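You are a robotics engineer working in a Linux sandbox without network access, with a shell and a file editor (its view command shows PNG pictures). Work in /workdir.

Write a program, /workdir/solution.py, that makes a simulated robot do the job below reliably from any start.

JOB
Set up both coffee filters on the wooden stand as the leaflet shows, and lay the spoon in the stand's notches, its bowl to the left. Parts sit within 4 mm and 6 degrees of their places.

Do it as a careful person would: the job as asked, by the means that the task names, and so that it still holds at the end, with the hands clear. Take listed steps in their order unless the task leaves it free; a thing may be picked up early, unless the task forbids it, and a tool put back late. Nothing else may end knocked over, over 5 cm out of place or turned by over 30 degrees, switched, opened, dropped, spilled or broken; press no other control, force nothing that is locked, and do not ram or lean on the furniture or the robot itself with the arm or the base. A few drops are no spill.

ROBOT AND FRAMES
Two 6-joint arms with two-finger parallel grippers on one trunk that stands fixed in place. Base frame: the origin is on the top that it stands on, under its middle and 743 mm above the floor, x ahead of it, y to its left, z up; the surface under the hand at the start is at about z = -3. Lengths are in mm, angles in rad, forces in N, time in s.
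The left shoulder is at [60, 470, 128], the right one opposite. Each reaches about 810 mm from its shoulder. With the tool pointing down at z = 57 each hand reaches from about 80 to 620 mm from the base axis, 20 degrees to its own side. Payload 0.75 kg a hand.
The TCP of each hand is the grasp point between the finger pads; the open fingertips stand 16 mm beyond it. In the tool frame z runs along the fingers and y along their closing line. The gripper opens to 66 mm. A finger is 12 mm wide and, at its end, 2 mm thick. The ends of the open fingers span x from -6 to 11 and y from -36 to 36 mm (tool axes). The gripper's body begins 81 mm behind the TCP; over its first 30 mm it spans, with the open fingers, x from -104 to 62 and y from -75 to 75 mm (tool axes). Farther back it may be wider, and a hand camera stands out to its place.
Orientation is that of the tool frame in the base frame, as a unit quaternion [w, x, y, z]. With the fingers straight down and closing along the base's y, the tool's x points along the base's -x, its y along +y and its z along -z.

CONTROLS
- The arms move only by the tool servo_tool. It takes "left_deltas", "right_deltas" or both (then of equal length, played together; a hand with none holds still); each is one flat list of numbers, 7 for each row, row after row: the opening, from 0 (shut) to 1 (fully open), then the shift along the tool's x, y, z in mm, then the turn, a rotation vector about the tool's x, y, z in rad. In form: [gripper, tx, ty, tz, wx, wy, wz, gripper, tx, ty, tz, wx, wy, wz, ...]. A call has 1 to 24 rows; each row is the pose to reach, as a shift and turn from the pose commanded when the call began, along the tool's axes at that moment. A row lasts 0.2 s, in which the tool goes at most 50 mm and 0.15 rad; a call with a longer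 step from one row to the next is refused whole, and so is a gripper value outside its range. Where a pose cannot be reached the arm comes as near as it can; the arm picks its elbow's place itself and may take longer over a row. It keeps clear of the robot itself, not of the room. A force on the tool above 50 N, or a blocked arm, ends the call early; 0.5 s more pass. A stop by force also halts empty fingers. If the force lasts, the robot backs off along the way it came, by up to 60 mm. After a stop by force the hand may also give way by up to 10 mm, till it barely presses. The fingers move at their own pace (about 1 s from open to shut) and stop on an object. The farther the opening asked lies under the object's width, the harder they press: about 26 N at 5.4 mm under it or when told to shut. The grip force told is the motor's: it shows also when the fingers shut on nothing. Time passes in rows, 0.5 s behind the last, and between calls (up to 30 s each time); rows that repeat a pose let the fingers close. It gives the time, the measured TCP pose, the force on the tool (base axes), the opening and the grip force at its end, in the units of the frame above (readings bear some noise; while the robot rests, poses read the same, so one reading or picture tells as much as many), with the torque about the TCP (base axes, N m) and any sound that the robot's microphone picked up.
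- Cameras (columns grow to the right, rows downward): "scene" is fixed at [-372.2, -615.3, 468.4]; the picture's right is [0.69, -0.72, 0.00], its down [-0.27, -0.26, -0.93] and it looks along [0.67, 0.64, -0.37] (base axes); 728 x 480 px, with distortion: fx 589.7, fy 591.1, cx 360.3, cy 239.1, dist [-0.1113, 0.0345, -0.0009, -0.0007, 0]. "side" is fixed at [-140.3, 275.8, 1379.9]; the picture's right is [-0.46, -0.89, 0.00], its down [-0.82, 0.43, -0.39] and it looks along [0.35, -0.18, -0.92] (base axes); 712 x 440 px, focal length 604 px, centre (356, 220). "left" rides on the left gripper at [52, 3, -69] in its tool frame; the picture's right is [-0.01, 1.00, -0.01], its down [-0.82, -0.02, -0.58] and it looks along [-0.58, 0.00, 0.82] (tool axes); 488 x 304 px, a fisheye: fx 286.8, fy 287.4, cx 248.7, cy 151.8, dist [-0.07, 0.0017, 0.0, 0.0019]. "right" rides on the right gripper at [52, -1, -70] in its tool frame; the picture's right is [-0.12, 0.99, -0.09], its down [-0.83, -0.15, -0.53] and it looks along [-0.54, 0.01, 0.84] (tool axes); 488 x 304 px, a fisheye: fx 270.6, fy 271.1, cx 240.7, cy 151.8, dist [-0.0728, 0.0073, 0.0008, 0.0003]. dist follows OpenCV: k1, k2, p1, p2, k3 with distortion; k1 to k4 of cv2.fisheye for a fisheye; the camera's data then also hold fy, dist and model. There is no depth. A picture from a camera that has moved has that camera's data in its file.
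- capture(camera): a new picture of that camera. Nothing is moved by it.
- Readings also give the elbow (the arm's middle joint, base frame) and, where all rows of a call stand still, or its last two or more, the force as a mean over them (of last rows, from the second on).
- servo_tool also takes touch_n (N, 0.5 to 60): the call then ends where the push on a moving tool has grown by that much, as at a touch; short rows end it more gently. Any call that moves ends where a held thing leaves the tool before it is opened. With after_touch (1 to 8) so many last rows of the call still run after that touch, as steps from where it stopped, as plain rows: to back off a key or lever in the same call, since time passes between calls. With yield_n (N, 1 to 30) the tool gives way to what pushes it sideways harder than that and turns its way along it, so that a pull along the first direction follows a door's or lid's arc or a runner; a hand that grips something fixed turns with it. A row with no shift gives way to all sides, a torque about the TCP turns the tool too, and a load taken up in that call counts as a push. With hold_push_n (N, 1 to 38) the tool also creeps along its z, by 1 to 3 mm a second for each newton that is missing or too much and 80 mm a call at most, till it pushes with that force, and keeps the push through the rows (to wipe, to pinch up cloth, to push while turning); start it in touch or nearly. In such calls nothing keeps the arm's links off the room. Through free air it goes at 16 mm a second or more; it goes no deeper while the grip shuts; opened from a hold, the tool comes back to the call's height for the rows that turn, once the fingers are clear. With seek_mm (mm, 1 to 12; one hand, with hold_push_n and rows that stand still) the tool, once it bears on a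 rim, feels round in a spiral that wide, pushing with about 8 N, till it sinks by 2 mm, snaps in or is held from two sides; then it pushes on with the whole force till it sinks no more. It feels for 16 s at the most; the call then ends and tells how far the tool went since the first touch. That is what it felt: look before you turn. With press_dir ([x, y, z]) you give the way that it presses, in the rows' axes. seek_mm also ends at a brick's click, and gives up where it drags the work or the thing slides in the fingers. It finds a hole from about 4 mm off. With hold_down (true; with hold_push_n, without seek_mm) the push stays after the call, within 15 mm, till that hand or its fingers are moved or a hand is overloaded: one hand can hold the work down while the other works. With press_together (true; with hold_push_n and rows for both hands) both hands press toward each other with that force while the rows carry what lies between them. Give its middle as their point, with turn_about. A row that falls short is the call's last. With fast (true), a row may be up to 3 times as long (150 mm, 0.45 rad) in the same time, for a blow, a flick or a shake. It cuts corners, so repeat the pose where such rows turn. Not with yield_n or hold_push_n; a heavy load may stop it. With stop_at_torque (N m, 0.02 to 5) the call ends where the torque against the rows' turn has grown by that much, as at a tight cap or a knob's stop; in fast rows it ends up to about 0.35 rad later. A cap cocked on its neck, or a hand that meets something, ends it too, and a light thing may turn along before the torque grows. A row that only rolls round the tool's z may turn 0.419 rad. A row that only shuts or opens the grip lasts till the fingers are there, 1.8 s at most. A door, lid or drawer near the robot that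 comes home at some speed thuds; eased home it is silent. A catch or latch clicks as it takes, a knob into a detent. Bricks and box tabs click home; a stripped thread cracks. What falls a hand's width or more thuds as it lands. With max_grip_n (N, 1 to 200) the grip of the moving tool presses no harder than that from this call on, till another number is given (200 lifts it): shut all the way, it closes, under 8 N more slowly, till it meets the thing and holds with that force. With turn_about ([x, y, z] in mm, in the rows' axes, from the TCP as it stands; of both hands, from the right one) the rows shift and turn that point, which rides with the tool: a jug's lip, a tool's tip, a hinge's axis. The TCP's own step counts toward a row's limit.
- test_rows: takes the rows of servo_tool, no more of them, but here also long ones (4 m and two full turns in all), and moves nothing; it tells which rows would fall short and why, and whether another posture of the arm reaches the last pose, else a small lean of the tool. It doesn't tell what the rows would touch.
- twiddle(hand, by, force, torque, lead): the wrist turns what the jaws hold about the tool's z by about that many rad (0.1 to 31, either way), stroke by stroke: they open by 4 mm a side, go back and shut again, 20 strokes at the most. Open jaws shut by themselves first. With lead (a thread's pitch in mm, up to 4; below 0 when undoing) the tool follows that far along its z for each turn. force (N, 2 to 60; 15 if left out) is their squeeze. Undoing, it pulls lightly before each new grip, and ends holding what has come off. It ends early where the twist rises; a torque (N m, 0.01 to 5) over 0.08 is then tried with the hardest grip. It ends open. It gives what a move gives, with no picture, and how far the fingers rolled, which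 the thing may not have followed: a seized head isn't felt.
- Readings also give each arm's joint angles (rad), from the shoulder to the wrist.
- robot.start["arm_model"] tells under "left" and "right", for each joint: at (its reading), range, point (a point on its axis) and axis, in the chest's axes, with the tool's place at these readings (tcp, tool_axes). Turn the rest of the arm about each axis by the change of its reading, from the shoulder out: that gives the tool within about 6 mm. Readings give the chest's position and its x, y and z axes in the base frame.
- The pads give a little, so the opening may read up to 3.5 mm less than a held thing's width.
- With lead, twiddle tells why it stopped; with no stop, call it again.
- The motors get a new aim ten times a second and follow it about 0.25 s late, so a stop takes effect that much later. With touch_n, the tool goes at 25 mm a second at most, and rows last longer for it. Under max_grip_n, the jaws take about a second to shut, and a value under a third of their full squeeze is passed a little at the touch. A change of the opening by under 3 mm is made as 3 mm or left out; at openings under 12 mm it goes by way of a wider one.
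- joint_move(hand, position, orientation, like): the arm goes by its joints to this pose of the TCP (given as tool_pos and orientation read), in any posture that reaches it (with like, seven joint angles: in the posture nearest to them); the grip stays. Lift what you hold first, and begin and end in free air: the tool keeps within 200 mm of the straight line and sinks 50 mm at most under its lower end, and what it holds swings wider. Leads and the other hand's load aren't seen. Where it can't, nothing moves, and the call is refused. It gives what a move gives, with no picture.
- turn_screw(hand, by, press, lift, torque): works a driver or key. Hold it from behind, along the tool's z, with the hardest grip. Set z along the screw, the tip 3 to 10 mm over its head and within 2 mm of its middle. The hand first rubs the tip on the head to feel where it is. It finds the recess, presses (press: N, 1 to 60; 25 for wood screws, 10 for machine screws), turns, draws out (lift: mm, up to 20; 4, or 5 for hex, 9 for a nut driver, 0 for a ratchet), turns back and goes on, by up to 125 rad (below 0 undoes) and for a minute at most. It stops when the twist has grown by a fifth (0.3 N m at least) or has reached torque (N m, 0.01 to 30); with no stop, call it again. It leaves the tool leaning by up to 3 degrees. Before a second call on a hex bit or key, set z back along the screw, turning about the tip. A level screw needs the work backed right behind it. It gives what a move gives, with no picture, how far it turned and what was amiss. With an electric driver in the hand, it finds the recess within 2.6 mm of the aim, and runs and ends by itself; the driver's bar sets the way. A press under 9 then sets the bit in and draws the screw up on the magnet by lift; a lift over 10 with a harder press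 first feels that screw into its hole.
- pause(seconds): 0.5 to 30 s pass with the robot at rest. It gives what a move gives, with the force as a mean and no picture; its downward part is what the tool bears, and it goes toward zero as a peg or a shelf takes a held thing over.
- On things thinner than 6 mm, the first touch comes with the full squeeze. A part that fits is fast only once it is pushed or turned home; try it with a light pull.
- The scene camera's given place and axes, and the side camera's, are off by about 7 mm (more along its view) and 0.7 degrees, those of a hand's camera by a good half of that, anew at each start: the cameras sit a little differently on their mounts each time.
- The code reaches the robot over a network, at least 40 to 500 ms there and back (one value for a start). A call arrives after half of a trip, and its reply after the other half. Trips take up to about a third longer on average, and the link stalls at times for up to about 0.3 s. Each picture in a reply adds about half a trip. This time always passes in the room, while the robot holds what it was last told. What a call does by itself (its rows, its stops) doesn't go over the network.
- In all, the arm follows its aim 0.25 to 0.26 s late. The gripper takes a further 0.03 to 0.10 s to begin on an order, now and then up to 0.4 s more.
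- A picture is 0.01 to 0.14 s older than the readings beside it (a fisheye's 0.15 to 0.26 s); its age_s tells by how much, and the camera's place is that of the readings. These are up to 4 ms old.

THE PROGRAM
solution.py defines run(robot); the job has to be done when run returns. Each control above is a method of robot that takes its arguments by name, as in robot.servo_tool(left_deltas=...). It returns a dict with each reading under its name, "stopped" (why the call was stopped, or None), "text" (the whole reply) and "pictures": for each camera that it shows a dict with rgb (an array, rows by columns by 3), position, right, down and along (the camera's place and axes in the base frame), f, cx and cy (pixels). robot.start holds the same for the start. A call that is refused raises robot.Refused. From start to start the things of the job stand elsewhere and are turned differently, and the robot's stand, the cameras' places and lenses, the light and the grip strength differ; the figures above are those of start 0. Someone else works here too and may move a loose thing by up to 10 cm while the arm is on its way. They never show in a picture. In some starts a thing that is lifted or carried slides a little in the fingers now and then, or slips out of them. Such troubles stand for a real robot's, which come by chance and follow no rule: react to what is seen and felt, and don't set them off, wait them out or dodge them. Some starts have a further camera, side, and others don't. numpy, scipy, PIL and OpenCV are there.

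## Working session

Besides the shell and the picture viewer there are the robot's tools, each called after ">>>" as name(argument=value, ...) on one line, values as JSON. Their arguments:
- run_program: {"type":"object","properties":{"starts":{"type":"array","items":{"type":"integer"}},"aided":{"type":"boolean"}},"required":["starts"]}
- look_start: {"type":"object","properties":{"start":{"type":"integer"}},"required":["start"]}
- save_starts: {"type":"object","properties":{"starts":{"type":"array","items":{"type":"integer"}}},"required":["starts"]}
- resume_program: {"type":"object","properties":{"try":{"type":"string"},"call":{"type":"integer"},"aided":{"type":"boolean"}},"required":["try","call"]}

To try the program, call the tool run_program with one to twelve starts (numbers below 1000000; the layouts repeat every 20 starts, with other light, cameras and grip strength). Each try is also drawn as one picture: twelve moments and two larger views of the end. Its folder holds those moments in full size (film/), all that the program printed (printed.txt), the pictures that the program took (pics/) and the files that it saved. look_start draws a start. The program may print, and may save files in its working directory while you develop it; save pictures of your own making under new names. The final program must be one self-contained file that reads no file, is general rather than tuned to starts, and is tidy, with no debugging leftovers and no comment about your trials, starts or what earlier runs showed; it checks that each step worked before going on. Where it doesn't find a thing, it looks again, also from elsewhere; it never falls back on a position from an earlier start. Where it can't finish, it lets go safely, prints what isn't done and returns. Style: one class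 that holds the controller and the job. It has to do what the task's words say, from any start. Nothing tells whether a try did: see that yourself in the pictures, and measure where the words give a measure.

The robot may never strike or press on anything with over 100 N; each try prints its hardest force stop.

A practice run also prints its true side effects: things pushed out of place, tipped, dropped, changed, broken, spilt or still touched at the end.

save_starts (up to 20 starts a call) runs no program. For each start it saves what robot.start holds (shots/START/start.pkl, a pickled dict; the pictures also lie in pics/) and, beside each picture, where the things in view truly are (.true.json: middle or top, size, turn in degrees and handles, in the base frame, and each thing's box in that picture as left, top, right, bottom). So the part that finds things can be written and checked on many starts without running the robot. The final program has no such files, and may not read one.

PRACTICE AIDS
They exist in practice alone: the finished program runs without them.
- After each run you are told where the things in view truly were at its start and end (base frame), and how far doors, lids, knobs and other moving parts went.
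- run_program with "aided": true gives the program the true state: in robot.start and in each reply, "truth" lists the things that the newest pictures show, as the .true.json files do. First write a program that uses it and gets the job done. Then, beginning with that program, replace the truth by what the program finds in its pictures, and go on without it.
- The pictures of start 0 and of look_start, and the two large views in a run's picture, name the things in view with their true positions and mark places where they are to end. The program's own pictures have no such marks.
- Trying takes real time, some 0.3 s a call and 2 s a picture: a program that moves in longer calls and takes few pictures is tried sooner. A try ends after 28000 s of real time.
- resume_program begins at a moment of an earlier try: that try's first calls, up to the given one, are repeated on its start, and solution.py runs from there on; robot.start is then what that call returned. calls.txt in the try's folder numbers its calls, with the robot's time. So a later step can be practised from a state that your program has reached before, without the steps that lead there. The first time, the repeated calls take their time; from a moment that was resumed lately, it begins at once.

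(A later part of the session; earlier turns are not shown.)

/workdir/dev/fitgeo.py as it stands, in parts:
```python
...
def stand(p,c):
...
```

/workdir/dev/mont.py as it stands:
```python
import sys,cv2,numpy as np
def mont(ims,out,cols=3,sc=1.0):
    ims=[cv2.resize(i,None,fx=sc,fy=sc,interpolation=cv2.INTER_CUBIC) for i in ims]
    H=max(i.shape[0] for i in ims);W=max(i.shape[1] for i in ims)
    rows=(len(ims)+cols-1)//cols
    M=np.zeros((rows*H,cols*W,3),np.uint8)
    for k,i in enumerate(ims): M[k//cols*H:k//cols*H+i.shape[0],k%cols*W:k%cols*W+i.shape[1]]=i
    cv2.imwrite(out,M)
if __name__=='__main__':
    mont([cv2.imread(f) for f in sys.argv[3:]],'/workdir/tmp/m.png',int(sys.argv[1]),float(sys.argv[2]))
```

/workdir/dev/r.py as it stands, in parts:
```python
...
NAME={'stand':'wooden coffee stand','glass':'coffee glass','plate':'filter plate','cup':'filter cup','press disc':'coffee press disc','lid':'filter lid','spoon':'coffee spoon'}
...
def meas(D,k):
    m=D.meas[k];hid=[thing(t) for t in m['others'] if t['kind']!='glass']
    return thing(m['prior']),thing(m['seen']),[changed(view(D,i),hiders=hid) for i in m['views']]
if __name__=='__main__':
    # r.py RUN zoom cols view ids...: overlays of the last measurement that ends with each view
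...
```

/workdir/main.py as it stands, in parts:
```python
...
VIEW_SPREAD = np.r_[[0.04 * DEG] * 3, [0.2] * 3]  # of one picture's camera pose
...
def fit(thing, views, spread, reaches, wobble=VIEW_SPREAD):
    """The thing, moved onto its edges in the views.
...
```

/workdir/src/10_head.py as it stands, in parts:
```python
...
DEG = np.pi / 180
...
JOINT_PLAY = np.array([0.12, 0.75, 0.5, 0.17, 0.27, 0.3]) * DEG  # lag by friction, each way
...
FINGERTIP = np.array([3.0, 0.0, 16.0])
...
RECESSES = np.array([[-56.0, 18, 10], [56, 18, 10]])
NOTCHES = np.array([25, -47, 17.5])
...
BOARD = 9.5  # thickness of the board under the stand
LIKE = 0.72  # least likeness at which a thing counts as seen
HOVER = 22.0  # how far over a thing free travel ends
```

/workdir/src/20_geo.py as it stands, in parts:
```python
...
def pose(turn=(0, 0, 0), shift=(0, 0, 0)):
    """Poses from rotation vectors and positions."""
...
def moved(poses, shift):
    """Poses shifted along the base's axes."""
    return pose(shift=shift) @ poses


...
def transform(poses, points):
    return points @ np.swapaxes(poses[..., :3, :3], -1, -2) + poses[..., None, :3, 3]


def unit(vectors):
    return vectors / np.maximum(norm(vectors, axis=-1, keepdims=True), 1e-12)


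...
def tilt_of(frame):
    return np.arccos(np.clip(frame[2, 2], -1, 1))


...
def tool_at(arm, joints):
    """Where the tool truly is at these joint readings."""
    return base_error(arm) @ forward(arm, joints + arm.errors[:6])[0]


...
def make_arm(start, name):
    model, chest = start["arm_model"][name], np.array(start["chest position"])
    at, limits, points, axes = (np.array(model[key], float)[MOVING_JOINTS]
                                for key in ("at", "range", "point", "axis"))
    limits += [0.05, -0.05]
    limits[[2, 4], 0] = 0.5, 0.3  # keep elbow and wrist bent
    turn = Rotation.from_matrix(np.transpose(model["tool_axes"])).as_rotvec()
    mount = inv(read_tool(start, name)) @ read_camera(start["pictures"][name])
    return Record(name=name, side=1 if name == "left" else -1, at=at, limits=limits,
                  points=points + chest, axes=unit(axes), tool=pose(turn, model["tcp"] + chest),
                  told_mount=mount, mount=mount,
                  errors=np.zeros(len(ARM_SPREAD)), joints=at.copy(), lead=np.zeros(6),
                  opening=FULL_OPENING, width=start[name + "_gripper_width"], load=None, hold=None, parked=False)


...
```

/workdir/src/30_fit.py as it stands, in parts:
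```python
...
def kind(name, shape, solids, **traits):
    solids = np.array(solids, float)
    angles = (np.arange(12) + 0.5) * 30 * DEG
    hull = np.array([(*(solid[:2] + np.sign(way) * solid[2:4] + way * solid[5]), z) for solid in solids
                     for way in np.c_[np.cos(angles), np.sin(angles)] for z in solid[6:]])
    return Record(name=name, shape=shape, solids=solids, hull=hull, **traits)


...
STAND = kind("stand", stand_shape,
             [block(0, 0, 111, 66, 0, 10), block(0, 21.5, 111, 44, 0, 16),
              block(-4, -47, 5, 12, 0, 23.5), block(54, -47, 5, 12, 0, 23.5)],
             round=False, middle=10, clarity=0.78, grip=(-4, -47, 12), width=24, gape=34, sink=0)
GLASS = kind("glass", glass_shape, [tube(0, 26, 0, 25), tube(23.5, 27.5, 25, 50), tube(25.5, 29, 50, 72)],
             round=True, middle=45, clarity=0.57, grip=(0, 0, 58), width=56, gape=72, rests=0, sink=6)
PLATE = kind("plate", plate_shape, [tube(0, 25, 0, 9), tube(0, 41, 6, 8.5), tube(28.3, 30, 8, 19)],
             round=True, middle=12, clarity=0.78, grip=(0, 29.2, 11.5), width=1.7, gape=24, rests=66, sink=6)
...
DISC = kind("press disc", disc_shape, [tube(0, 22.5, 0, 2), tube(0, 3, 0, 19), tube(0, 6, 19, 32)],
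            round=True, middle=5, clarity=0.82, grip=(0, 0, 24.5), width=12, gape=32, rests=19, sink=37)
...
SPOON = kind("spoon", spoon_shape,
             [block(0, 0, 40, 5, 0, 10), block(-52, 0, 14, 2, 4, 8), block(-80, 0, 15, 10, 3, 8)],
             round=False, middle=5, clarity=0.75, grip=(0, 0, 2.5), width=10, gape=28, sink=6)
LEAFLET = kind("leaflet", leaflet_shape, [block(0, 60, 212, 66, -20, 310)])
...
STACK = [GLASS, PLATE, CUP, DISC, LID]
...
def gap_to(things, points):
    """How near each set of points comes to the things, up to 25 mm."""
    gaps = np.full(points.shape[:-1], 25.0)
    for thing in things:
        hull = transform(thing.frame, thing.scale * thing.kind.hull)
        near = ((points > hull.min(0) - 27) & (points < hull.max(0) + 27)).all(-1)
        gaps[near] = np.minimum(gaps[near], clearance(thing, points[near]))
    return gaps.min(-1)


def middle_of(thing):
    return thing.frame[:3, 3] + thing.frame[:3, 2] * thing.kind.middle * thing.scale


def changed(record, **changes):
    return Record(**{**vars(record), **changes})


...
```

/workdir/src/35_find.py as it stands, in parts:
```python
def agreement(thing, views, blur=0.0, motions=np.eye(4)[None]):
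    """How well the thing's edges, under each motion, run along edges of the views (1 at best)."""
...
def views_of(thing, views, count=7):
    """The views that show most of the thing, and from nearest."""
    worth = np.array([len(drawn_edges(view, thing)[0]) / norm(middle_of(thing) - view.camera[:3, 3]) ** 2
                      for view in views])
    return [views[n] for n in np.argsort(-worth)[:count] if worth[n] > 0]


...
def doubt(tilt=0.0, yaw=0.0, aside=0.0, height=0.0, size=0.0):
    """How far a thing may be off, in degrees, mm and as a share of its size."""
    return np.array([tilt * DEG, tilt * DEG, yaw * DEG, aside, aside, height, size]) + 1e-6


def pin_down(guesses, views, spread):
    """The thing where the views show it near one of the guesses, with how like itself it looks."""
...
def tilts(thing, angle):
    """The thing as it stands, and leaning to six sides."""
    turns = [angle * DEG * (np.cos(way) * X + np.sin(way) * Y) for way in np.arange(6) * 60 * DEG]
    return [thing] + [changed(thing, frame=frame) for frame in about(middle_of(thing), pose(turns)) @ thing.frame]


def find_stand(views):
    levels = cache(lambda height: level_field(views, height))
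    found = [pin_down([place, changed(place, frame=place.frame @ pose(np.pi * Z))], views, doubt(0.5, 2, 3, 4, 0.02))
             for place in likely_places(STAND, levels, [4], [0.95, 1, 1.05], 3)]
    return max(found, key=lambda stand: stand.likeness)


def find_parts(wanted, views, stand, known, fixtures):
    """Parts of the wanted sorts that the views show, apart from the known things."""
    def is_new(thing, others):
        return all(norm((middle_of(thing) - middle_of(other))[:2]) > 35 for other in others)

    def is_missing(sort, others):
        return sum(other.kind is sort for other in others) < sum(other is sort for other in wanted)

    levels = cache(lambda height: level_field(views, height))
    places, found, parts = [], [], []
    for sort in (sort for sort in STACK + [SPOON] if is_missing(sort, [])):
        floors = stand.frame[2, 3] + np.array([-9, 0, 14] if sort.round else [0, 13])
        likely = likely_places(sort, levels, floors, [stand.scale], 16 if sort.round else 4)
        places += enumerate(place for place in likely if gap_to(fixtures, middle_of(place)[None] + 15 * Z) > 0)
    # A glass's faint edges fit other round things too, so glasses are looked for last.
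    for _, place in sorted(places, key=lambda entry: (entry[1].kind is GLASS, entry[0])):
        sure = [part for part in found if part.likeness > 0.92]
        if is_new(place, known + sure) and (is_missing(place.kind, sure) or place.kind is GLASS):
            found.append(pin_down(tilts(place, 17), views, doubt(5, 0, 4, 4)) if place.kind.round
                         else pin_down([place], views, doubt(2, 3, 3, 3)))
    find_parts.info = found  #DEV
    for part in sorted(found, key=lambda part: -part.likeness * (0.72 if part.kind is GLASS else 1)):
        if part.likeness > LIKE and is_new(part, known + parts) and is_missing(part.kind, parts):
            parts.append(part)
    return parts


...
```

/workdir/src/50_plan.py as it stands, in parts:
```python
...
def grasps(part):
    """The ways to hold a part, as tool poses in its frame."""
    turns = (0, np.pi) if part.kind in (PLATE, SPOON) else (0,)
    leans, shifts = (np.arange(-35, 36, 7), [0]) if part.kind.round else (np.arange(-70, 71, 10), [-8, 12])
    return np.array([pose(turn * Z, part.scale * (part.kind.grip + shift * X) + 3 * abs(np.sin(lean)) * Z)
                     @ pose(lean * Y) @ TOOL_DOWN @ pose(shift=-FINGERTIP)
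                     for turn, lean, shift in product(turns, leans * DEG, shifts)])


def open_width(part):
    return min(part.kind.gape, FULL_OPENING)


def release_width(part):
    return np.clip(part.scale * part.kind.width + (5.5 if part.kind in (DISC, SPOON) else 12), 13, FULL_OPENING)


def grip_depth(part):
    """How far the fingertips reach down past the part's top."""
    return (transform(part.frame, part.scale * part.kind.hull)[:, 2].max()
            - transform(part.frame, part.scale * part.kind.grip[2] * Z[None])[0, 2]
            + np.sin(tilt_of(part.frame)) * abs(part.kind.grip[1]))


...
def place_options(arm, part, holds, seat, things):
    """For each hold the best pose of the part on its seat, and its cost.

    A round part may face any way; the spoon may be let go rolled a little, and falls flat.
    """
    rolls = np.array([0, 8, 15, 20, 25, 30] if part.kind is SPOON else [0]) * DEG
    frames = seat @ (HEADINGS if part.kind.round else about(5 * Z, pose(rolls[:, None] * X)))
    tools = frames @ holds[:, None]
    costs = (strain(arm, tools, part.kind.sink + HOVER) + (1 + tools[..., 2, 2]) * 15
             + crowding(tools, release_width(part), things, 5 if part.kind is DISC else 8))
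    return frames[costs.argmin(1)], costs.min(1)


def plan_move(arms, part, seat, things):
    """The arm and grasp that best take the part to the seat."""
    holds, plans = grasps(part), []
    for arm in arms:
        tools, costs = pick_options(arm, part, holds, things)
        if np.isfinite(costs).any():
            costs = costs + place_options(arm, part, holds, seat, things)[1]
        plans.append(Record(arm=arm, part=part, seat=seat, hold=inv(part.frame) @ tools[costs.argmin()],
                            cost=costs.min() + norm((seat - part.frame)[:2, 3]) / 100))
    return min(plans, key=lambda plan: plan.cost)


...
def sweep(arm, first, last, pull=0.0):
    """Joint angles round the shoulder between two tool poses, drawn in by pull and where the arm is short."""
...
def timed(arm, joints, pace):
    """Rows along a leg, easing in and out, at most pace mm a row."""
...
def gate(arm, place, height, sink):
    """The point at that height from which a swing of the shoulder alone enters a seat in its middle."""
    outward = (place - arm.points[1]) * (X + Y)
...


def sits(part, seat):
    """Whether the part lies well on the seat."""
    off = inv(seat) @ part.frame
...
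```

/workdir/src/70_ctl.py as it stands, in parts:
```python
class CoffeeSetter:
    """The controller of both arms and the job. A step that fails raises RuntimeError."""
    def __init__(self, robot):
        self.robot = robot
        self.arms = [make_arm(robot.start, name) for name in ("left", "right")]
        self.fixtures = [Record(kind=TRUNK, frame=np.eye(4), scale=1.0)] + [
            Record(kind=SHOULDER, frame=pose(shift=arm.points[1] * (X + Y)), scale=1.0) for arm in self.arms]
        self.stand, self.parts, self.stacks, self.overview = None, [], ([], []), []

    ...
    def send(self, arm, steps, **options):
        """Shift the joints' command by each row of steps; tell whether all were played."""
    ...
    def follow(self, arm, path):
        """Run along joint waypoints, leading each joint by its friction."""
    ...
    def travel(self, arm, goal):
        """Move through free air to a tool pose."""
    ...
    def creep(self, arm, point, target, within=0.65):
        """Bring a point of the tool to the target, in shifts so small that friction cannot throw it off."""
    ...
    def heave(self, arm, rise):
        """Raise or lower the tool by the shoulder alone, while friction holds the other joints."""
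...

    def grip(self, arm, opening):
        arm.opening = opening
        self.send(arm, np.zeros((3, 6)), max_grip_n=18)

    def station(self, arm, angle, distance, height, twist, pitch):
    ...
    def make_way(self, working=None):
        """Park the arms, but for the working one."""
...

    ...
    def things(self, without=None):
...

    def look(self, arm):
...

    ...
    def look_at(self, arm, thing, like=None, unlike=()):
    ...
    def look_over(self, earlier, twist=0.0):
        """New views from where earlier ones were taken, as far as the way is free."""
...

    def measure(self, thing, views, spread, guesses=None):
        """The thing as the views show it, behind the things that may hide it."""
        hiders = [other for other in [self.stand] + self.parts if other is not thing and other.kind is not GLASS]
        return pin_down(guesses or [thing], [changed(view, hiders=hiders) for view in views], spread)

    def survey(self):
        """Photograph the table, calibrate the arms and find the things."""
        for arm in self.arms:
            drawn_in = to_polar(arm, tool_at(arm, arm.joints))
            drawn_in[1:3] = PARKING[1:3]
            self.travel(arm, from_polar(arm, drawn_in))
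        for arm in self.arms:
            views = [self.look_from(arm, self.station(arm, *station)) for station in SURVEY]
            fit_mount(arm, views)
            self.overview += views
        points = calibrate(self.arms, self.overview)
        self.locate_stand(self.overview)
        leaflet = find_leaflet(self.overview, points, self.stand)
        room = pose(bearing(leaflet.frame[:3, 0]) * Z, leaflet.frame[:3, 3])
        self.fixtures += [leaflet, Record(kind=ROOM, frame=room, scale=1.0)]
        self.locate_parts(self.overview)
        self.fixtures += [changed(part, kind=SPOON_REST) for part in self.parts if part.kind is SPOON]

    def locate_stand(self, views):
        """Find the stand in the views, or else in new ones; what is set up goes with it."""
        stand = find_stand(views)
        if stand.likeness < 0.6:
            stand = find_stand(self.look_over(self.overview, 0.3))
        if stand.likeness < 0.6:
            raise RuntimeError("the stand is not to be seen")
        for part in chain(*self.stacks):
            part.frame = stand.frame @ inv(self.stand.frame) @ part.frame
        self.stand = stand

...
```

View /workdir/runs/022_start10/pics/000_side.png

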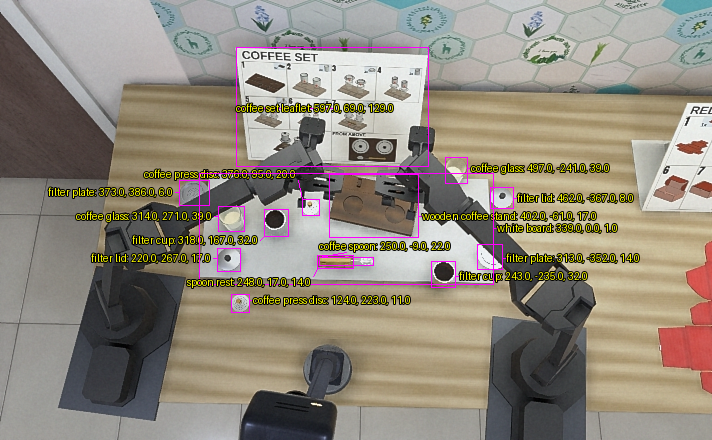

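```bash
cd /workdir && python3 - <<'E'
p='/workdir/src/70_ctl.py';s=open(p).read()
s=s.replace("None, [], ([], []), []","None, [], ([], [], []), []")
s=s.replace('''    def grip(self, arm, opening):
        arm.opening = opening
        self.send(arm, np.zeros((3, 6)), max_grip_n=18)
''','''    def lift(self, arm, rise):
        """Go straight up; by the shoulder alone where that comes to the same."""
        tool = tool_at(arm, arm.joints)
        if abs(unit(tool[:3, 3] - arm.points[1])[2]) < 0.17:
            self.heave(arm, rise)
        else:
            self.follow(arm, timed(arm, sweep(arm, tool, moved(tool, rise * Z)), 6))

    def grip(self, arm, opening, force=18):
        arm.opening = opening
        self.send(arm, np.zeros((3, 6)), max_grip_n=force)
''')
a=s.index('    def measure(');b=s.index('    def survey(')
s=s[:a]+'''    def measure(self, thing, views, spread):
        """The thing as the views show it, behind the things that may hide it."""
        hiders = [other for other in [self.stand] + self.parts if other is not thing and other.kind is not GLASS]
        views = [changed(view, hiders=hiders) for view in views]
        near = pin_down([thing], views, spread)
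        if near.likeness > 0.8:
            return near
        far = pin_down(tilts(thing, 15) if thing.kind.round else [thing], views, 2 * spread)
        return far if far.likeness > near.likeness + 0.2 else near

    def inspect(self, thing):
        """The thing as two close looks from the nearer arm show it."""
        arm = min(self.arms, key=lambda arm: norm(middle_of(thing) - arm.points[1]) + 100 * arm.parked)
        views = [self.look_at(arm, thing)]
        views.append(self.look_at(arm, thing, unlike=views))
        return self.measure(thing, views, doubt(0.3, 3, 4, 0.5) if thing.kind is STAND else doubt(3, 3, 2, 2))

'''+s[b:]
s=s.replace("        self.locate_stand(self.overview)\n","        self.locate_stand(find_stand(self.overview))\n")
a=s.index('    def locate_stand(')
s=s[:a]+'''    def locate_stand(self, seen):
        """Take the stand to be where it was seen, or else look for it; what is set up goes with it."""
        if seen.likeness < LIKE:
            seen = find_stand(self.look_over(self.overview, 0.3))
        if seen.likeness < FAINT:
            raise RuntimeError("the stand is not to be seen")
        self.stand = self.stand or seen
        motion = seen.frame @ inv(self.stand.frame)
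        for thing in chain([self.stand], *self.stacks):
            thing.frame = motion @ thing.frame

    def locate_parts(self, views):
        """Find the missing parts in the views, or else on their seats or in new views."""
        self.parts += find_parts(self.missing(), views, self.stand, self.parts, self.fixtures, LIKE)
        for sort, side in self.due():
            if self.stacks[side] and sort in self.missing():
                seen = self.inspect(Record(kind=sort, frame=self.seat(sort, side), scale=self.stand.scale))
                self.parts += [seen] * bool(seen.likeness > LIKE)
        for twist, least in ((0.3, 0.65), (-0.3, 0.55)):
            if self.missing():
                views = self.look_over(self.overview, twist)
                self.parts += find_parts(self.missing(), views, self.stand, self.parts, self.fixtures, least)

    def missing(self):
        return [sort for sort in STACK + [SPOON]
                for _ in range(1 + sort.round - sum(part.kind is sort for part in self.parts))]

    def lose(self, thing):
        """Look round for a thing that is not where it should be, and end the step."""
        self.parts = [part for part in self.parts if part is not thing]
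        if thing is not self.stand:
            fallen = changed(thing, frame=pose(shift=thing.frame[:3, 3] * (X + Y)))
            self.locate_parts(self.look_over(views_of(fallen, self.overview, 5)))
        raise RuntimeError(f"the {thing.kind.name} was not where it should be")

    def confirm(self, thing, views):
        """Make sure that a thing is still where it was, and sharpen its place."""
        seen = self.measure(thing, views, doubt(3 if thing.kind.round else 0.7, 3, 3, 1))
        if agreement(seen, views[-1:])[0] < FAINT * thing.kind.clarity:
            self.lose(thing)
        thing.frame = seen.frame

    def check_hold(self, arm):
        """See how the load lies in the fingers, and give the view."""
        load, view = arm.load, self.look(arm)
        load.frame = view.tool @ inv(arm.hold)
        seen = self.measure(load, [view], doubt(3, 3, 2, 2))
        if seen.likeness < FAINT if load.kind is PLATE else arm.width < load.kind.width / 2:
            self.let_go(arm, load)
            self.lose(load)
        if seen.likeness > FAINT:
            load.frame, arm.hold = seen.frame, inv(seen.frame) @ view.tool
        return view

    # ------------------------------------------------------------ handling

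    def pick(self, arm, thing, hold):
        """Take the thing and lift it."""
        views = [self.look_at(arm, thing, thing.frame @ hold)]
        self.confirm(thing, views)
        arm.opening = open_width(thing)
        self.travel(arm, moved(thing.frame @ hold, (grip_depth(thing) + HOVER) * Z))
        self.confirm(thing, views + [self.look(arm)])
        target = transform(thing.frame @ hold, FINGERTIP[None])[0]
        self.creep(arm, FINGERTIP, target + (grip_depth(thing) + 4) * Z)
        self.creep(arm, FINGERTIP, target, 1.0)
        self.grip(arm, 0, 40 if thing.kind is STAND else 18)
        if abs(arm.width + 0.5 - thing.scale * thing.kind.width) > 4:
            self.let_go(arm, thing)
            raise RuntimeError(f"the fingers missed the {thing.kind.name}")
        arm.load, arm.origin, arm.hold = thing, thing.frame, inv(thing.frame) @ tool_at(arm, arm.joints)
        self.lift(arm, 25)
        self.check_hold(arm)

    def hover(self, arm, seat, height):
        """Hold the load level over the seat; give the pose in which it is to come down."""
        load = arm.load
        for _ in range(3):
            (goal,), (cost,) = place_options(arm, load, arm.hold[None], seat, self.things(load))
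            if np.isinf(cost):
                raise RuntimeError(f"the {load.kind.name} cannot be set down as it is held")
            self.travel(arm, moved(goal @ arm.hold, height * Z))
            view = self.check_hold(arm)
            if norm(np.cross(load.frame[:3, 2], goal[:3, 2])) < 2.5 * DEG:
                break
        if load is not self.stand: self.measure(self.stand, [view], doubt(0, 1, 3, 0.3))  #DEV
        return goal

    def place(self, arm, seat):
        """Set the load down on the seat."""
        load, sink = arm.load, arm.load.kind.sink
        for _ in range(3):
            goal = self.hover(arm, seat, sink + HOVER)
            for height in sorted({sink + 4, min(sink, 10) + 4}, reverse=True):
                self.creep(arm, inv(arm.hold)[:3, 3], gate(arm, goal[:3, 3], height, sink))
            self.heave(arm, goal[2, 3] - (tool_at(arm, arm.joints) @ inv(arm.hold))[2, 3] - 4)
            load.frame = tool_at(arm, arm.joints) @ inv(arm.hold)
            if load.kind is not DISC:  # the cup hides it
                self.check_hold(arm)
            if load.frame[2, 3] < goal[2, 3] + 4.5 and tilt_of(inv(goal) @ load.frame) < 7 * DEG:
                return self.let_go(arm, load)
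            self.lift(arm, sink + HOVER)
        raise RuntimeError(f"the {load.kind.name} does not go down into its seat")

    def let_go(self, arm, thing):
        """Stop pressing, open the fingers and draw them up off the thing."""
        self.send(arm, np.tile(-(JOINT_PLAY + arm.lead) * np.eye(6)[1], (2, 1)))
        arm.load = None
        self.grip(arm, release_width(thing))
        self.lift(arm, grip_depth(thing) + 20)

    # ------------------------------------------------------------ the job

    def open_steps(self):
        """What is left to do, in the leaflet's order, as a sort of part and its stack."""
        steps = [*product(STACK, (0, 1)), (SPOON, 2)]
        return [(sort, side) for sort, side in steps if all(part.kind is not sort for part in self.stacks[side])]

    def due(self):
        steps = self.open_steps()
        return [(sort, side) for sort, side in steps if sort is steps[0][0]]

    def seat(self, sort, side):
        """Where a part goes: in the notches, or in the middle of the part beneath."""
        if sort is SPOON:
            return self.stand.frame @ pose(shift=self.stand.scale * NOTCHES)
        stack = self.stacks[side]
        height = sort.rests + sum(part.kind.rests for part in stack)
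        seat = self.stand.frame @ pose(shift=self.stand.scale * (RECESSES[side] + height * Z))
        for part in [part for part in stack if part.kind is not DISC][-1:]:
            aside = transform(inv(seat), middle_of(part)[None])[0] * (X + Y)
            seat = seat @ pose(shift=aside - unit(aside) * min(norm(aside), 0.4))
        return seat

    def face_stand(self):
        """Turn the stand round, so that its notches are in front as on the leaflet."""
        move = plan_move(self.arms, self.stand, self.stand.frame @ pose(np.pi * Z), self.things(self.stand))
        self.pick(move.arm, self.stand, move.hold)
        self.hover(move.arm, move.seat, 100)
        self.place(move.arm, move.seat)
        self.stand.frame = move.seat
        self.locate_stand(self.inspect(self.stand))

    def next_move(self):
        """The best way to set up one more part, leaving a good way for its twin."""
        sort = self.due()[0][0]
        loose = [part for part in self.parts
                 if part.kind is sort and all(part is not other for other in chain(*self.stacks))]
        pairings = [[changed(plan_move(self.arms, part, self.seat(sort, side), self.things(part)), side=side)
                     for part, (_, side) in zip(loose, order)] for order in permutations(self.due())]
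        moves = min(pairings, key=lambda moves: sum(min(move.cost, 1000) for move in moves))
        if not any(np.isfinite(move.cost) for move in moves):
            raise RuntimeError(f"no {sort.name} can be brought to its place")
        return min(moves, key=lambda move: move.cost)

    def set_up(self, move):
        """Bring a part to its seat."""
        if not sits(move.part, move.seat):
            self.pick(move.arm, move.part, move.hold)
            self.place(move.arm, move.seat)
            move.part.frame = move.seat
        self.verify(move.part, move.side)

    def verify(self, part, side):
        """Count a part as set up if it is seen to sit on its seat."""
        seen = self.inspect(part)
        if seen.likeness < FAINT:
            self.lose(part)
        part.frame = seen.frame
        if not sits(part, self.seat(part.kind, side)):
            raise RuntimeError(f"the {part.kind.name} does not sit right")
        self.stacks[side].append(part)

    def put_back(self):
        for arm in self.arms:
            if arm.load:
                self.place(arm, arm.origin)

    def review(self):
        """See that the stand and the top of each stack are still as they were left."""
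        self.locate_stand(self.inspect(self.stand))
        for side, stack in enumerate(self.stacks):
            if stack:
                self.verify(stack.pop(), side)

    def work(self):
        for attempt in range(10):
            try:
                if attempt:
                    self.put_back()
                    self.review()
                if self.stand.frame[0, 1] < 0 and not any(self.stacks):
                    self.face_stand()
                while self.due():
                    self.set_up(self.next_move())
                return self.review()
            except RuntimeError as trouble:
                print(f"Trouble: {trouble}.")


def run(robot):
    setter = CoffeeSetter(robot)
    setter.survey()
    setter.work()
    setter.make_way()
'''
open(p,'w').write(s)

p='/workdir/src/50_plan.py';s=open(p).read()
s=s.replace("turns = (0, np.pi) if part.kind in (PLATE, SPOON) else (0,)","turns = (0, np.pi) if part.kind in (STAND, PLATE, SPOON) else (0,)")
s=s.replace('''    leans, shifts = (np.arange(-35, 36, 7), [0]) if part.kind.round else (np.arange(-70, 71, 10), [-8, 12])
''','')
s=s.replace("part.scale * (part.kind.grip + shift * X)","part.scale * np.array(part.kind.grip)").replace("for turn, lean, shift in product(turns, leans * DEG, shifts)","for turn, lean in product(turns, np.arange(-35, 36, 7) * DEG)")
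s=s.replace("things, 5 if part.kind is DISC else 8))","things, 5 if part.kind is DISC else 8, 0))")
s=s.replace('''    holds, plans = grasps(part), []
''','''    if sits(part, seat):
        return Record(part=part, seat=seat, cost=-100)
    holds, plans = grasps(part), []
''')
open(p,'w').write(s)
p='/workdir/src/30_fit.py';s=open(p).read()
s=s.replace("grip=(0, 0, 2.5)","grip=(-8, 0, 2.5)")
s=s.replace('''    for thing in things:
        hull = transform(thing.frame, thing.scale * thing.kind.hull)
        near = ((points > hull.min(0) - 27) & (points < hull.max(0) + 27)).all(-1)
''','''    x, y, z = np.moveaxis(points, -1, 0).copy()
    for thing in things:
        hull = transform(thing.frame, thing.scale * thing.kind.hull)
        low, high = hull.min(0) - 27, hull.max(0) + 27
        near = (x > low[0]) & (x < high[0]) & (y > low[1]) & (y < high[1]) & (z < high[2])
''')
open(p,'w').write(s)
p='/workdir/src/35_find.py';s=open(p).read()
s=s.replace("stand, known, fixtures):","stand, known, fixtures, least):").replace("if part.likeness > LIKE and","if part.likeness > least and")
open(p,'w').write(s)
p='/workdir/src/10_head.py';s=open(p).read()
s=s.replace("LIKE = 0.72  # least likeness at which a thing counts as seen\n","LIKE = 0.72  # least likeness at which a thing counts as found\nFAINT = 0.48  # least likeness at which a thing counts as still being where it is expected\n")
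open(p,'w').write(s)
p='/workdir/src/20_geo.py';s=open(p).read()
s=s.replace("load=None, hold=None,","load=None, hold=None, origin=None,")
open(p,'w').write(s)
E
./mk dev/log.py; grep -h SURVEY runs/021*/log.txt
```

```text
 108 SURVEY stand [317.2   7.9   5.8] -93 s 0.981 like 1.04 li1.10 pl1.10 sp1.02 pr1.01 pl1.01 pr1.00 li1.00 cu0.99 cu0.98 gl1.04 gl1.04
 108 SURVEY stand [332.  -70.6  -1.6] -92 s 0.931 like 1.02 cu1.04 li0.93 li0.91 cu0.91 pr0.89 sp0.88 pl0.88 pr0.83 pl0.82 gl1.03 gl0.95
 108 SURVEY stand [381.   -6.3   0.9] -86 s 1.057 like 1.08 pr1.08 li1.05 pr1.04 li1.03 cu1.00 cu1.00 sp1.00 pl0.90 pl0.85 gl1.01 gl0.88
```

>>> run_program(starts=[1,10,15], aided=true)

```text
start 1: the program ran to its end; ended at 1643 s after 863 calls; force stops 0; side effects: none; picture: runs/023_start1/film.png
truly, at the start (base frame, mm): wooden coffee stand middle [330.0, -71.0, 11.0], turned -92.0 degrees; coffee glass middle [395.0, 168.0, 34.0], turned -86.0 degrees; filter plate middle [333.0, 278.0, 1.0], turned 10.0 degrees; filter cup middle [124.0, 141.0, 16.0], turned -113.0 degrees; coffee press disc middle [0.0, 99.0, 5.0], turned -138.0 degrees; filter lid middle [278.0, 168.0, 12.0], turned -50.0 degrees; coffee glass middle [315.0, -325.0, 34.0], turned 53.0 degrees; filter plate middle [436.0, -397.0, 4.0], turned 17.0 degrees; filter cup middle [363.0, -249.0, 26.0], turned 29.0 degrees; coffee press disc middle [267.0, 96.0, 15.0], turned -132.0 degrees; filter lid middle [122.0, -280.0, 4.0], turned 91.0 degrees; coffee spoon middle [211.0, -71.0, 17.0], turned 90.0 degrees; white board middle [290.0, -70.0, -5.0], turned -92.0 degrees; spoon rest middle [211.0, -45.0, 9.0], turned 90.0 degrees; coffee set leaflet middle [545.0, -102.0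, 123.0], turned -92.0 degrees
truly, at the end (base frame, mm): wooden coffee stand middle [330.0, -71.0, 11.0], turned -92.0 degrees; coffee glass middle [349.0, -20.0, 43.0], turned -103.0 degrees; filter plate middle [348.0, -20.0, 80.0], turned -48.0 degrees; filter cup middle [347.0, -20.0, 105.0], turned -100.0 degrees; coffee press disc middle [346.0, -20.0, 112.0], turned -129.0 degrees; filter lid middle [347.0, -21.0, 137.0], turned -68.0 degrees; coffee glass middle [347.0, -123.0, 43.0], turned 66.0 degrees; filter plate middle [347.0, -123.0, 80.0], turned 2.0 degrees; filter cup middle [348.0, -122.0, 105.0], turned 57.0 degrees; coffee press disc middle [348.0, -120.0, 112.0], turned -136.0 degrees; filter lid middle [349.0, -122.0, 137.0], turned 150.0 degrees; coffee spoon middle [288.0, -69.0, 21.0], turned -92.0 degrees; light switch rocker middle [691.0, 438.0, 493.0], turned to 7.0 degrees (shut -7.0, open 7.0)
truly, parts that move: light switch rocker turns from -7 (shut) to 7 (open) degrees: 7 at the start, 7 to 7 on the way, 7 at the end
Trouble: the press disc does not sit right.
Trouble: the lid was not where it should be.
calls 862 pics 137 clock 1642 real 1120 cpu 115

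start 10: the program ran to its end; ended at 2620 s after 1521 calls; force stops 0; side effects: none; picture: runs/023_start10/film.png
truly, at the start (base frame, mm): wooden coffee stand middle [402.0, -61.0, 17.0], turned 84.0 degrees; coffee glass middle [314.0, 271.0, 39.0], turned 175.0 degrees; filter plate middle [373.0, 386.0, 6.0], turned -34.0 degrees; filter cup middle [318.0, 167.0, 32.0], turned -17.0 degrees; coffee press disc middle [124.0, 223.0, 11.0], turned 69.0 degrees; filter lid middle [220.0, 267.0, 17.0], turned -167.0 degrees; coffee glass middle [497.0, -241.0, 39.0], turned 153.0 degrees; filter plate middle [313.0, -352.0, 14.0], turned -116.0 degrees; filter cup middle [243.0, -235.0, 32.0], turned -9.0 degrees; coffee press disc middle [376.0, 95.0, 20.0], turned -35.0 degrees; filter lid middle [462.0, -367.0, 8.0], turned -176.0 degrees; coffee spoon middle [250.0, -9.0, 22.0], turned 96.0 degrees; white board middle [339.0, 0.0, 1.0], turned -84.0 degrees; spoon rest middle [248.0, 17.0, 14.0], turned 96.0 degrees; coffee set leaflet middle [597.0, 69.0, 129.0], turned -85.0 degrees
truly, at the end (base frame, mm): wooden coffee stand middle [405.0, -60.0, 17.0], turned -96.0 degrees; coffee glass middle [426.0, -10.0, 48.0], turned 156.0 degrees; filter plate middle [426.0, -10.0, 85.0], turned -96.0 degrees; filter cup middle [426.0, -10.0, 110.0], turned -23.0 degrees; coffee press disc middle [426.0, -11.0, 117.0], turned -101.0 degrees; filter lid middle [426.0, -11.0, 142.0], turned 41.0 degrees; coffee glass middle [417.0, -114.0, 48.0], turned 178.0 degrees; filter plate middle [417.0, -114.0, 85.0], turned -93.0 degrees; filter cup middle [417.0, -114.0, 110.0], turned -15.0 degrees; coffee press disc middle [417.0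, -114.0, 117.0], turned -115.0 degrees; filter lid middle [416.0, -114.0, 142.0], turned -168.0 degrees; coffee spoon middle [363.0, -53.0, 27.0], turned -96.0 degrees; light switch rocker middle [667.0, 558.0, 499.0], turned to 7.0 degrees (shut -7.0, open 7.0)
truly, parts that move: light switch rocker turns from -7 (shut) to 7 (open) degrees: 7 at the start, 7 to 7 on the way, 7 at the end
Trouble: the plate does not sit right.
Trouble: the press disc cannot be set down as it is held.
Trouble: the press disc cannot be set down as it is held.
Trouble: the right hand does not get to its place.
Trouble: the right hand does not get to its place.
Trouble: the right hand does not get to its place.
Trouble: the right hand does not get to its place.
Trouble: the press disc does not sit right.
Trouble: the spoon does not sit right.
Trouble: no spoon can be brought to its place.
calls 1520 pics 169 clock 2620 real 1734 cpu 122

start 15: the program ran to its end; ended at 3183 s after 1703 calls; force stops 0; side effects: none; picture: runs/023_start15/film.png
truly, at the start (base frame, mm): wooden coffee stand middle [357.0, -47.0, 13.0], turned -88.0 degrees; coffee glass middle [319.0, 168.0, 39.0], turned -52.0 degrees; filter plate middle [449.0, 316.0, 7.0], turned 103.0 degrees; filter cup middle [166.0, -57.0, 26.0], turned -83.0 degrees; coffee press disc middle [233.0, 188.0, 18.0], turned 19.0 degrees; filter lid middle [285.0, 303.0, 14.0], turned 110.0 degrees; coffee glass middle [108.0, -153.0, 30.0], turned 173.0 degrees; filter plate middle [394.0, -376.0, 11.0], turned -137.0 degrees; filter cup middle [247.0, -165.0, 31.0], turned -163.0 degrees; coffee press disc middle [190.0, 104.0, 18.0], turned 99.0 degrees; filter lid middle [252.0, -323.0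, 14.0], turned 86.0 degrees; coffee spoon middle [241.0, -37.0, 20.0], turned 82.0 degrees; spoon rest middle [245.0, -7.0, 11.0], turned 82.0 degrees; white board middle [319.0, -35.0, -4.0], turned -87.0 degrees; coffee set leaflet middle [577.0, -41.0, 124.0], turned -83.0 degrees
truly, at the end (base frame, mm): wooden coffee stand middle [357.0, -47.0, 13.0], turned -88.0 degrees; coffee glass middle [376.0, 14.0, 50.0], turned -51.0 degrees; filter plate middle [377.0, 13.0, 92.0], turned 49.0 degrees; filter cup middle [377.0, 13.0, 122.0], turned -29.0 degrees; coffee press disc middle [378.0, 12.0, 129.0], turned 20.0 degrees; filter lid middle [289.0, 326.0, 10.0], turned 109.0 degrees; coffee glass middle [379.0, -107.0, 50.0], turned -171.0 degrees; filter plate middle [380.0, -106.0, 92.0], turned -89.0 degrees; filter cup middle [380.0, -106.0, 122.0], turned 139.0 degrees; coffee press disc middle [380.0, -106.0, 129.0], turned 101.0 degrees; filter lid middle [381.0, -105.0, 159.0], turned 87.0 degrees; coffee spoon middle [241.0, -37.0, 20.0], turned 82.0 degrees; light switch rocker middle [679.0, 502.0, 494.0], turned to 7.0 degrees (shut -7.0, open 7.0)
truly, parts that move: light switch rocker turns from -7 (shut) to 7 (open) degrees: 7 at the start, 7 to 7 on the way, 7 at the end
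Trouble: the lid was not where it should be.
Trouble: the lid does not sit right.
Trouble: the press disc was not where it should be.
Trouble: the cup does not sit right.
Trouble: the cup was not where it should be.
Trouble: the cup does not sit right.
Trouble: the cup was not where it should be.
Trouble: no cup can be brought to its place.
Trouble: no cup can be brought to its place.
Trouble: no cup can be brought to its place.
calls 1702 pics 376 clock 3183 real 1999 cpu 234
```

```bash
cd /workdir; cat > lg <<'E'
#!/bin/bash
# lg RUN_START from to : compact log
f=$(printf "/workdir/runs/%03d_start%s/log.txt" ${1%_*} ${1#*_}); awk -v a=${2:-0} -v b=${3:-99999} '$1>=a&&$1<=b' $f | sed 's/  */ /g;s/\[ /[/g;s/ \]/]/g;s/press //;s/^ //' | cut -c1-110
E
chmod +x lg; ./lg 23_1 | grep -B3 FAIL; echo; ./lg 23_10 | grep -B3 FAIL; echo;  ./lg 23_15 | awk '/PICK lid left/{p=1} p' | grep -v 'creep\|meas stand' | head -30
```

```text
585 heave 27.1 went [-0.7 1. 21.] [4.6, -7.3, -4.2]
585 placed off [-2.2 1.3 0.8] polar [-59.3 562.5 156.3 -16.6 1.5 -24.5]
592 meas disc [86, 87] like 1.05 d [-3.5 0.4 1.2] tilt 0.8>0.8
592 FAIL set_up the disc does not sit right
--
673 DONE lid [53.6 20.9 134.] tilt 1.2 calls 47
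673 PICK lid left [279.2 168.7 -2.8] tilt 2 polar [-53.9 369.9 29.2 8.7 -1.7 -20.6]
679 meas lid [103] like 0.01 d [-2. 7.2 2.1] tilt 1.8>5.0
698 FAIL pick the lid was not where it should be

317 heave 28.8 went [2.2 -0.4 27.8] [10.7, 11.2, -1.9]
317 placed off [0.9 -0.3 0.2] polar [47.6 509.2 128.2 7.7 2.6 0.]
324 meas plate [59, 60] like 1.04 d [2.6 -2.8 0.1] tilt 0.1>0.4
324 FAIL set_up the plate does not sit right
--
578 heave 25.0 went [2.5 2.7 22.2] [9.9, 19.6, -3.2]
580 meas disc [92] like 0.92 d [-0.2 -0.2 -1.] tilt 1.9>1.9
584 meas disc [93] like 0.78 d [-0.1 -0.8 2.7] tilt 1.8>2.8
584 FAIL place the disc cannot be set down as it is held
--
779 grip 0 -> 10.5 16.6 [-1.1 0.8 -1.1]
780 heave 25.0 went [0.6 1.1 14.] [2.9, 6.8, -6.8]
782 meas disc [109] like 0.98 d [-0.8 0.4 -1.2] tilt 0.8>2.8
782 FAIL place the disc cannot be set down as it is held
785 meas disc [110] like 0.89 d [-0. 0.1 -0.] tilt 0.4>0.6
785 meas stand [110] like 0.68 d [0.1 3.9 0.2] tilt 0.7>0.7
797 creep 12 from [-0.1 0.3 -22.5] to [0. 0.3 -0.1] j3 61
842 FAIL creep the right hand does not get to its place
845 meas disc [111] like 0.88 d [0.1 -0.1 0.1] tilt 1.0>0.6
845 meas stand [111] like 0.73 d [-0.8 0.1 0.1] tilt 0.7>0.7
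890 FAIL creep the right hand does not get to its place
893 meas disc [112] like 0.84 d [0. 0. 0.2] tilt 0.7>0.7
893 meas stand [112] like 0.74 d [-0.5 0. 1.] tilt 0.7>0.7
918 creep 25 from [-1.9 0.1 -17.7] to [0.5 -0.2 -0.9] j3 59
963 FAIL creep the right hand does not get to its place
--
1057 meas disc [120] like 1.06 d [-0.1 0.7 0.9] tilt 1.6>0.1
1060 meas disc [120, 121] like 1.07 d [0.2 -0. -0.2] tilt 0.1>0.2
1068 creep 8 from [-0.3 2.2 -17.4] to [0.1 0.3 -0.] j3 65
1113 FAIL creep the right hand does not get to its place
--
1484 heave 28.0 went [0.8 -3.4 20.2] [12.8, -25.1, -0.9]
1484 placed off [1.1 -2.2 4.] polar [-60.3 620.8 57.1 143.5 -15.8 8.2]
1496 meas spoon [161, 162] like 1.24 d [0.3 -0.5 2.] tilt 1.0>7.7
1496 FAIL set_up the spoon does not sit right

693 PICK lid left [287.9 301.4 -0.5] tilt 0 polar [-36.4 280.6 33.7 -8.1 -0.3 -21.]
699 meas lid [95] like 1.09 d [0.2 0.1 0.3] tilt 0.3>0.4
702 meas lid [95, 96] like 0.97 d [-0. 0.1 -0.3] tilt 0.4>0.6
726 grip 0 -> 16.2 14.8 [0.3 0.1 -0.3]
729 meas lid [97] like 0.87 d [1.2 -0.5 -0.9] tilt 0.3>1.5
730 STOP stopped in row 7 (left hand): the held thing left the tool; the commanded pose is now the measured on
732 meas lid [98] like 0.25 d [-0.4 4.8 0.7] tilt 1.6>5.5
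734 grip 29 -> 29.1 0.0 [0.4 0.8 -0.1]
735 heave 29.9 went [-2.8 2.3 30.] [4.0, -3.6, -3.4]
757 FAIL place the lid was not where it should be
773 meas disc [106, 107] like 1.05 d [1. 0.7 -0.9] tilt 0.9>1.4
784 meas lid [108, 109] like 0.94 d [1.1 0.7 0.1] tilt 0.9>0.5
800 meas disc [112, 113] like 1.07 d [-0.1 -0.3 -1.] tilt 1.5>0.4
807 meas disc [114, 115] like 0.00 d [0. 0. 0.] tilt 0.9>0.9
834 meas disc [121, 122] like 0.00 d [0. 0. 0.] tilt 0.5>0.5
1061 meas disc [189, 190] like 1.06 d [-0.2 -0.3 0.2] tilt 0.9>0.5
1068 meas cup [191, 192] like 0.50 d [1.2 -2.2 4.8] tilt 0.1>3.8
1085 meas disc [195, 196] like 1.10 d [-0.5 -0.2 0.5] tilt 0.7>1.0
1092 meas plate [197, 198] like 1.05 d [-0.3 0.4 0.2] tilt 1.6>0.7
1092 PICK cup right [382.9 -107.9 97.2] tilt 4 polar [48.2 484.4 158.3 28.3 0.5 -3.8]
1095 meas cup [199] like 0.77 d [-0.3 -7.5 -5.5] tilt 3.8>10.0
1098 meas cup [199, 200] like 0.90 d [-0.2 3.9 -1.7] tilt 10.0>5.8
1125 meas cup [206, 207] like 0.79 d [1.1 0.2 -0.7] tilt 0.2>1.4
1335 FAIL pick the cup was not where it should be
1352 meas disc [274, 275] like 1.07 d [0.4 0.3 -0.3] tilt 1.2>0.4
1359 meas plate [276, 277] like 1.06 d [0.6 0.4 -0.6] tilt 0.6>0.8
1366 meas cup [278, 279] like 0.76 d [-2.1 1.5 -0.9] tilt 1.4>4.6
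1366 FAIL set_up the cup does not sit right
1381 meas disc [282, 283] like 1.07 d [-0.3 -0.4 0.1] tilt 0.4>0.5
1388 meas plate [284, 285] like 1.03 d [-0.3 -0.4 0.] tilt 0.9>1.2
```

```bash
cd /workdir && cat > dev/acc.py <<'E'
from r import *
H={'glass':0,'plate':66,'cup':75,'press disc':94,'lid':125}
def trel(T,name,side,s):
    S=next(t for t in T if t['name']==NAME['stand']);F=inv(pose(S['yaw']*DEG*Z,S['centre']))
    P=[transform(F,np.array([t['centre']]))[0][:2]-s*RECESSES[side,:2] for t in T if t['name']==NAME[name]]
    return min(P,key=norm)
if __name__=='__main__':
 for n in sys.argv[1:]:
  D=load(n);print(n)
  for k,m in enumerate(D.meas):
    if m['held'] or len(m['views'])!=2 or m['prior']['kind'] not in H or m['spread'][3]>2.5: continue
    p,s,vs=meas(D,k);st=thing(m['others'][0]);rel=(inv(st.frame)@p.frame)[:3,3];side=int(rel[0]>0)
    if s.likeness<.8 or norm(rel[:2]-st.scale*RECESSES[side,:2])>8: continue
    nom=changed(p,frame=st.frame@pose(shift=st.scale*(RECESSES[side]+H[p.kind.name]*Z)));o=[]
    loc=lambda t,S:transform(inv(S.frame),middle_of(t)[None])[0]-st.scale*(RECESSES[side]+(H[p.kind.name]+p.kind.middle)*Z)
    for v in vs:
        w=changed(v,hiders=v.hiders[1:]+[p]);S=fit(st,[w],doubt(.12,.3,1.5,1.5),(4,3,2,1.5,1.2),VIEW_SPREAD/100)
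        t=fit(s,[v],doubt(1,0,2,2),(3,2,1.5,1.2));o+=['|',(inv(st.frame)@S.frame)[:3,3],loc(t,S)]
    print(p.kind.name[:3],side,f'{tilt_of(st.frame)/DEG:.1f}','T',trel(vs[-1].truth,p.kind.name,side,st.scale),'E',loc(s,st),*o)
E
python3 dev/acc.py 23_1 23_15 | head -26 | sed 's/  */ /g;s/\[ /[/g;s/ \]/]/g'; ./lg 23_1 | grep 'meas stand \[[0-9]*\]\|placed' | cut -d' ' -f2- | sed 's/polar.*//;s/tilt.*//;s/meas stand//' | tr '\n' ' '
```

```text
23_1
gla 1 0.8 T [0.3 1.1] E [-0.9 -0.2 0.9] | [-0.4 -0.1 0.3] [-0.2 -0.2 1.3] | [0.1 0.6 0.3] [-1.5 -0.9 1.]
gla 0 0.8 T [0.4 0.5] E [-0.4 0.1 0.3] | [-0.5 0.2 0.8] [-0.3 -0.4 -0.2] | [-0.1 0.5 0.3] [-0.1 -0.2 -0.1]
pla 1 0.8 T [0.3 2.1] E [0.4 0.6 0.] | [0.2 -0. 0.4] [-0. 0. -0.7] | [-0.2 -0. 0.9] [0.6 0.6 -0.4]
pla 0 0.8 T [0.4 0.5] E [-0.4 0.2 -0.3] | [-0.3 0.3 0.6] [0.2 -0.1 -0.6] | [-0.6 0.4 -0.2] [0.1 -0.1 -0.6]
cup 1 0.8 T [-0.7 2.1] E [-0.8 1.1 0.3] | [0.2 0.1 -0.4] [-1. 0.5 -0.1] | [-0.4 -0. 0.7] [-0.4 1.6 -0.8]
cup 0 0.8 T [0.4 0.5] E [-0.6 -0.2 0.5] | [0. 0.4 0.4] [-0.3 -0.4 -0.] | [-0.4 0.7 -0.2] [-0.4 -0.9 0.6]
pre 1 0.8 T [-2.7 2.] E [-2.5 0.8 1.6] | [0. -0. -0.3] [-2.2 0.8 3.1] | [0.2 0.7 -0.] [-2.9 0.4 1.2]
pre 0 0.8 T [0.6 -3.5] E [-0.5 -3.6 1.2] | [0. 0.3 0.7] [-0.5 -4.1 0.3] | [-0.3 0.6 -0.1] [-0.1 -3.9 2.1]
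cup 0 0.4 T [0.5 -1.5] E [0.7 -2. -0.1] | [0.2 -0.1 -0.7] [0.4 -1.8 0.7] | [-0.1 0. 0.1] [0.5 -1.9 0.1]
pre 1 0.4 T [-2.7 2.] E [-2.2 1.1 0.8] | [0.4 -0.1 -0.7] [-2.6 1.1 2.3] | [0.5 -0. 0.1] [-2.6 1.1 0.5]
pre 0 0.4 T [0.6 -3.5] E [0.3 -3.3 1.1] | [-0.5 0.7 -1.2] [1. -4.3 2.4] | [0.2 0.3 -0.8] [0.1 -3.1 3.]
lid 1 0.4 T [-1.7 3.] E [-2.2 2.8 -1.] | [0. 0.1 -0.9] [-2.4 2.5 -0.1] | [0.3 0.4 -1.1] [-1.9 2.7 -0.]
pre 0 0.4 T [0.5 -2.5] E [0.5 -3.8 2.1] | [0.1 -0.6 -0.3] [0.3 -3.3 3.3] | [0.2 -0.6 -0.1] [0. -3.4 1.7]
lid 1 0.4 T [-1.7 3.] E [-2. 2.6 -0.6] | [-0. -0.4 -0.7] [-2.1 2.8 -0.] | [0.4 0.2 -1.] [-1.9 2.9 -0.1]
lid 0 0.4 T [1.5 -1.5] E [1.9 -2.2 -0.5] | [-0.2 -0.2 -0.1] [2.2 -2.2 -0.8] | [0.8 -0.1 -0.4] [1.2 -1.6 -0.6]
lid 0 0.2 T [1.5 -1.5] E [1.9 -2.2 0.] | [0.1 -0.3 -0.4] [2.1 -1.9 0.4] | [0.2 -0.5 -0.6] [0.9 -1.5 -0.]
lid 1 0.2 T [-1.8 4.] E [-2.5 2.7 -0.5] | [-0. -0.5 -0.7] [-2.9 3.1 -0.3] | [0.4 -0. -0.9] [-2.2 3.2 -0.3]
23_15
gla 0 0.2 T [-0.3 0.8] E [0.2 -0.1 -0.3] | [0.3 0.6 -0.6] [-0.4 -0.7 0.3] | [-0.2 0.3 0.2] [0.6 -0.2 -0.5]
gla 1 0.2 T [0.7 0.6] E [0.2 0.7 -0.3] | [-0.2 0.3 0.7] [0.6 0.3 -0.5] | [-0.2 0.6 -0.3] [0.4 0.2 -0.2]
pla 1 0.2 T [-0.3 1.6] E [0.2 1.5 -0.5] | [-0.1 0.1 0.4] [0.5 1.6 -1.3] | [0.2 0.4 -0.4] [0. 1.2 0.2]
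pla 0 0.2 T [-1.3 1.9] E [-0.4 1. -1.] | [0.8 0.5 -0.5] [-0.8 1.2 -0.6] | [0.1 0.3 -0.2] [-0.7 0.5 -1.2]
cup 1 0.2 T [0.7 0.6] E [1.2 0.9 1.] | [-0.4 0.6 0.5] [1.4 0. 0.7] | [-0.1 0.3 -0.8] [1.7 0.7 1.6]
cup 0 0.2 T [0.8 2.8] E [1. 1.9 0.3] | [0.5 0.5 -0.1] [0.5 1.6 0.4] | [-0.2 0.5 0.1] [1.2 1.3 0.3]
pre 1 0.2 T [-0.3 1.6] E [-0.1 1.6 0.6] | [-0. 0.5 0.2] [0.5 1. 1.2] | [-0.1 0.3 -0.2] [-0.4 1.2 1.6]
 [35] like 0.88 d [-0.1 0.3 0.6]  placed off [0.5 0.4 1.]   [42] like 0.77 d [0.4 0.2 0.4]  placed off [-0. 0.7 1.]   [50] like 0.82 d [0.2 0.4 1.]  placed off [0.7 0.2 -0.4]   [57] like 0.90 d [0.1 -0.1 0.3]  placed off [0.1 0.5 1.7]   [64] like 0.72 d [-0.5 0.9 -0.]  placed off [1.3 -0.3 1.3]   [71] like 0.57 d [0.2 0.4 0.1]  placed off [0. 0. 1.2]   [78] like 0.61 d [-0.1 -0.3 -0.6]  placed off [1. 1.9 1.5]   [85] like 0.55 d [0.5 -0. 0.4]  placed off [-2.2 1.3 0.8]   [99] like 0.69 d [0.2 -0.1 0.3]  placed off [1.2 1.1 -0.9]   [118] like 0.57 d [-0.1 0.3 -0.2]  placed off [1. -2.2 -0.9]   [125] like 0.67 d [-0.7 0.4 0.5]  placed off [3.5 -1.1 -0.1]  
```

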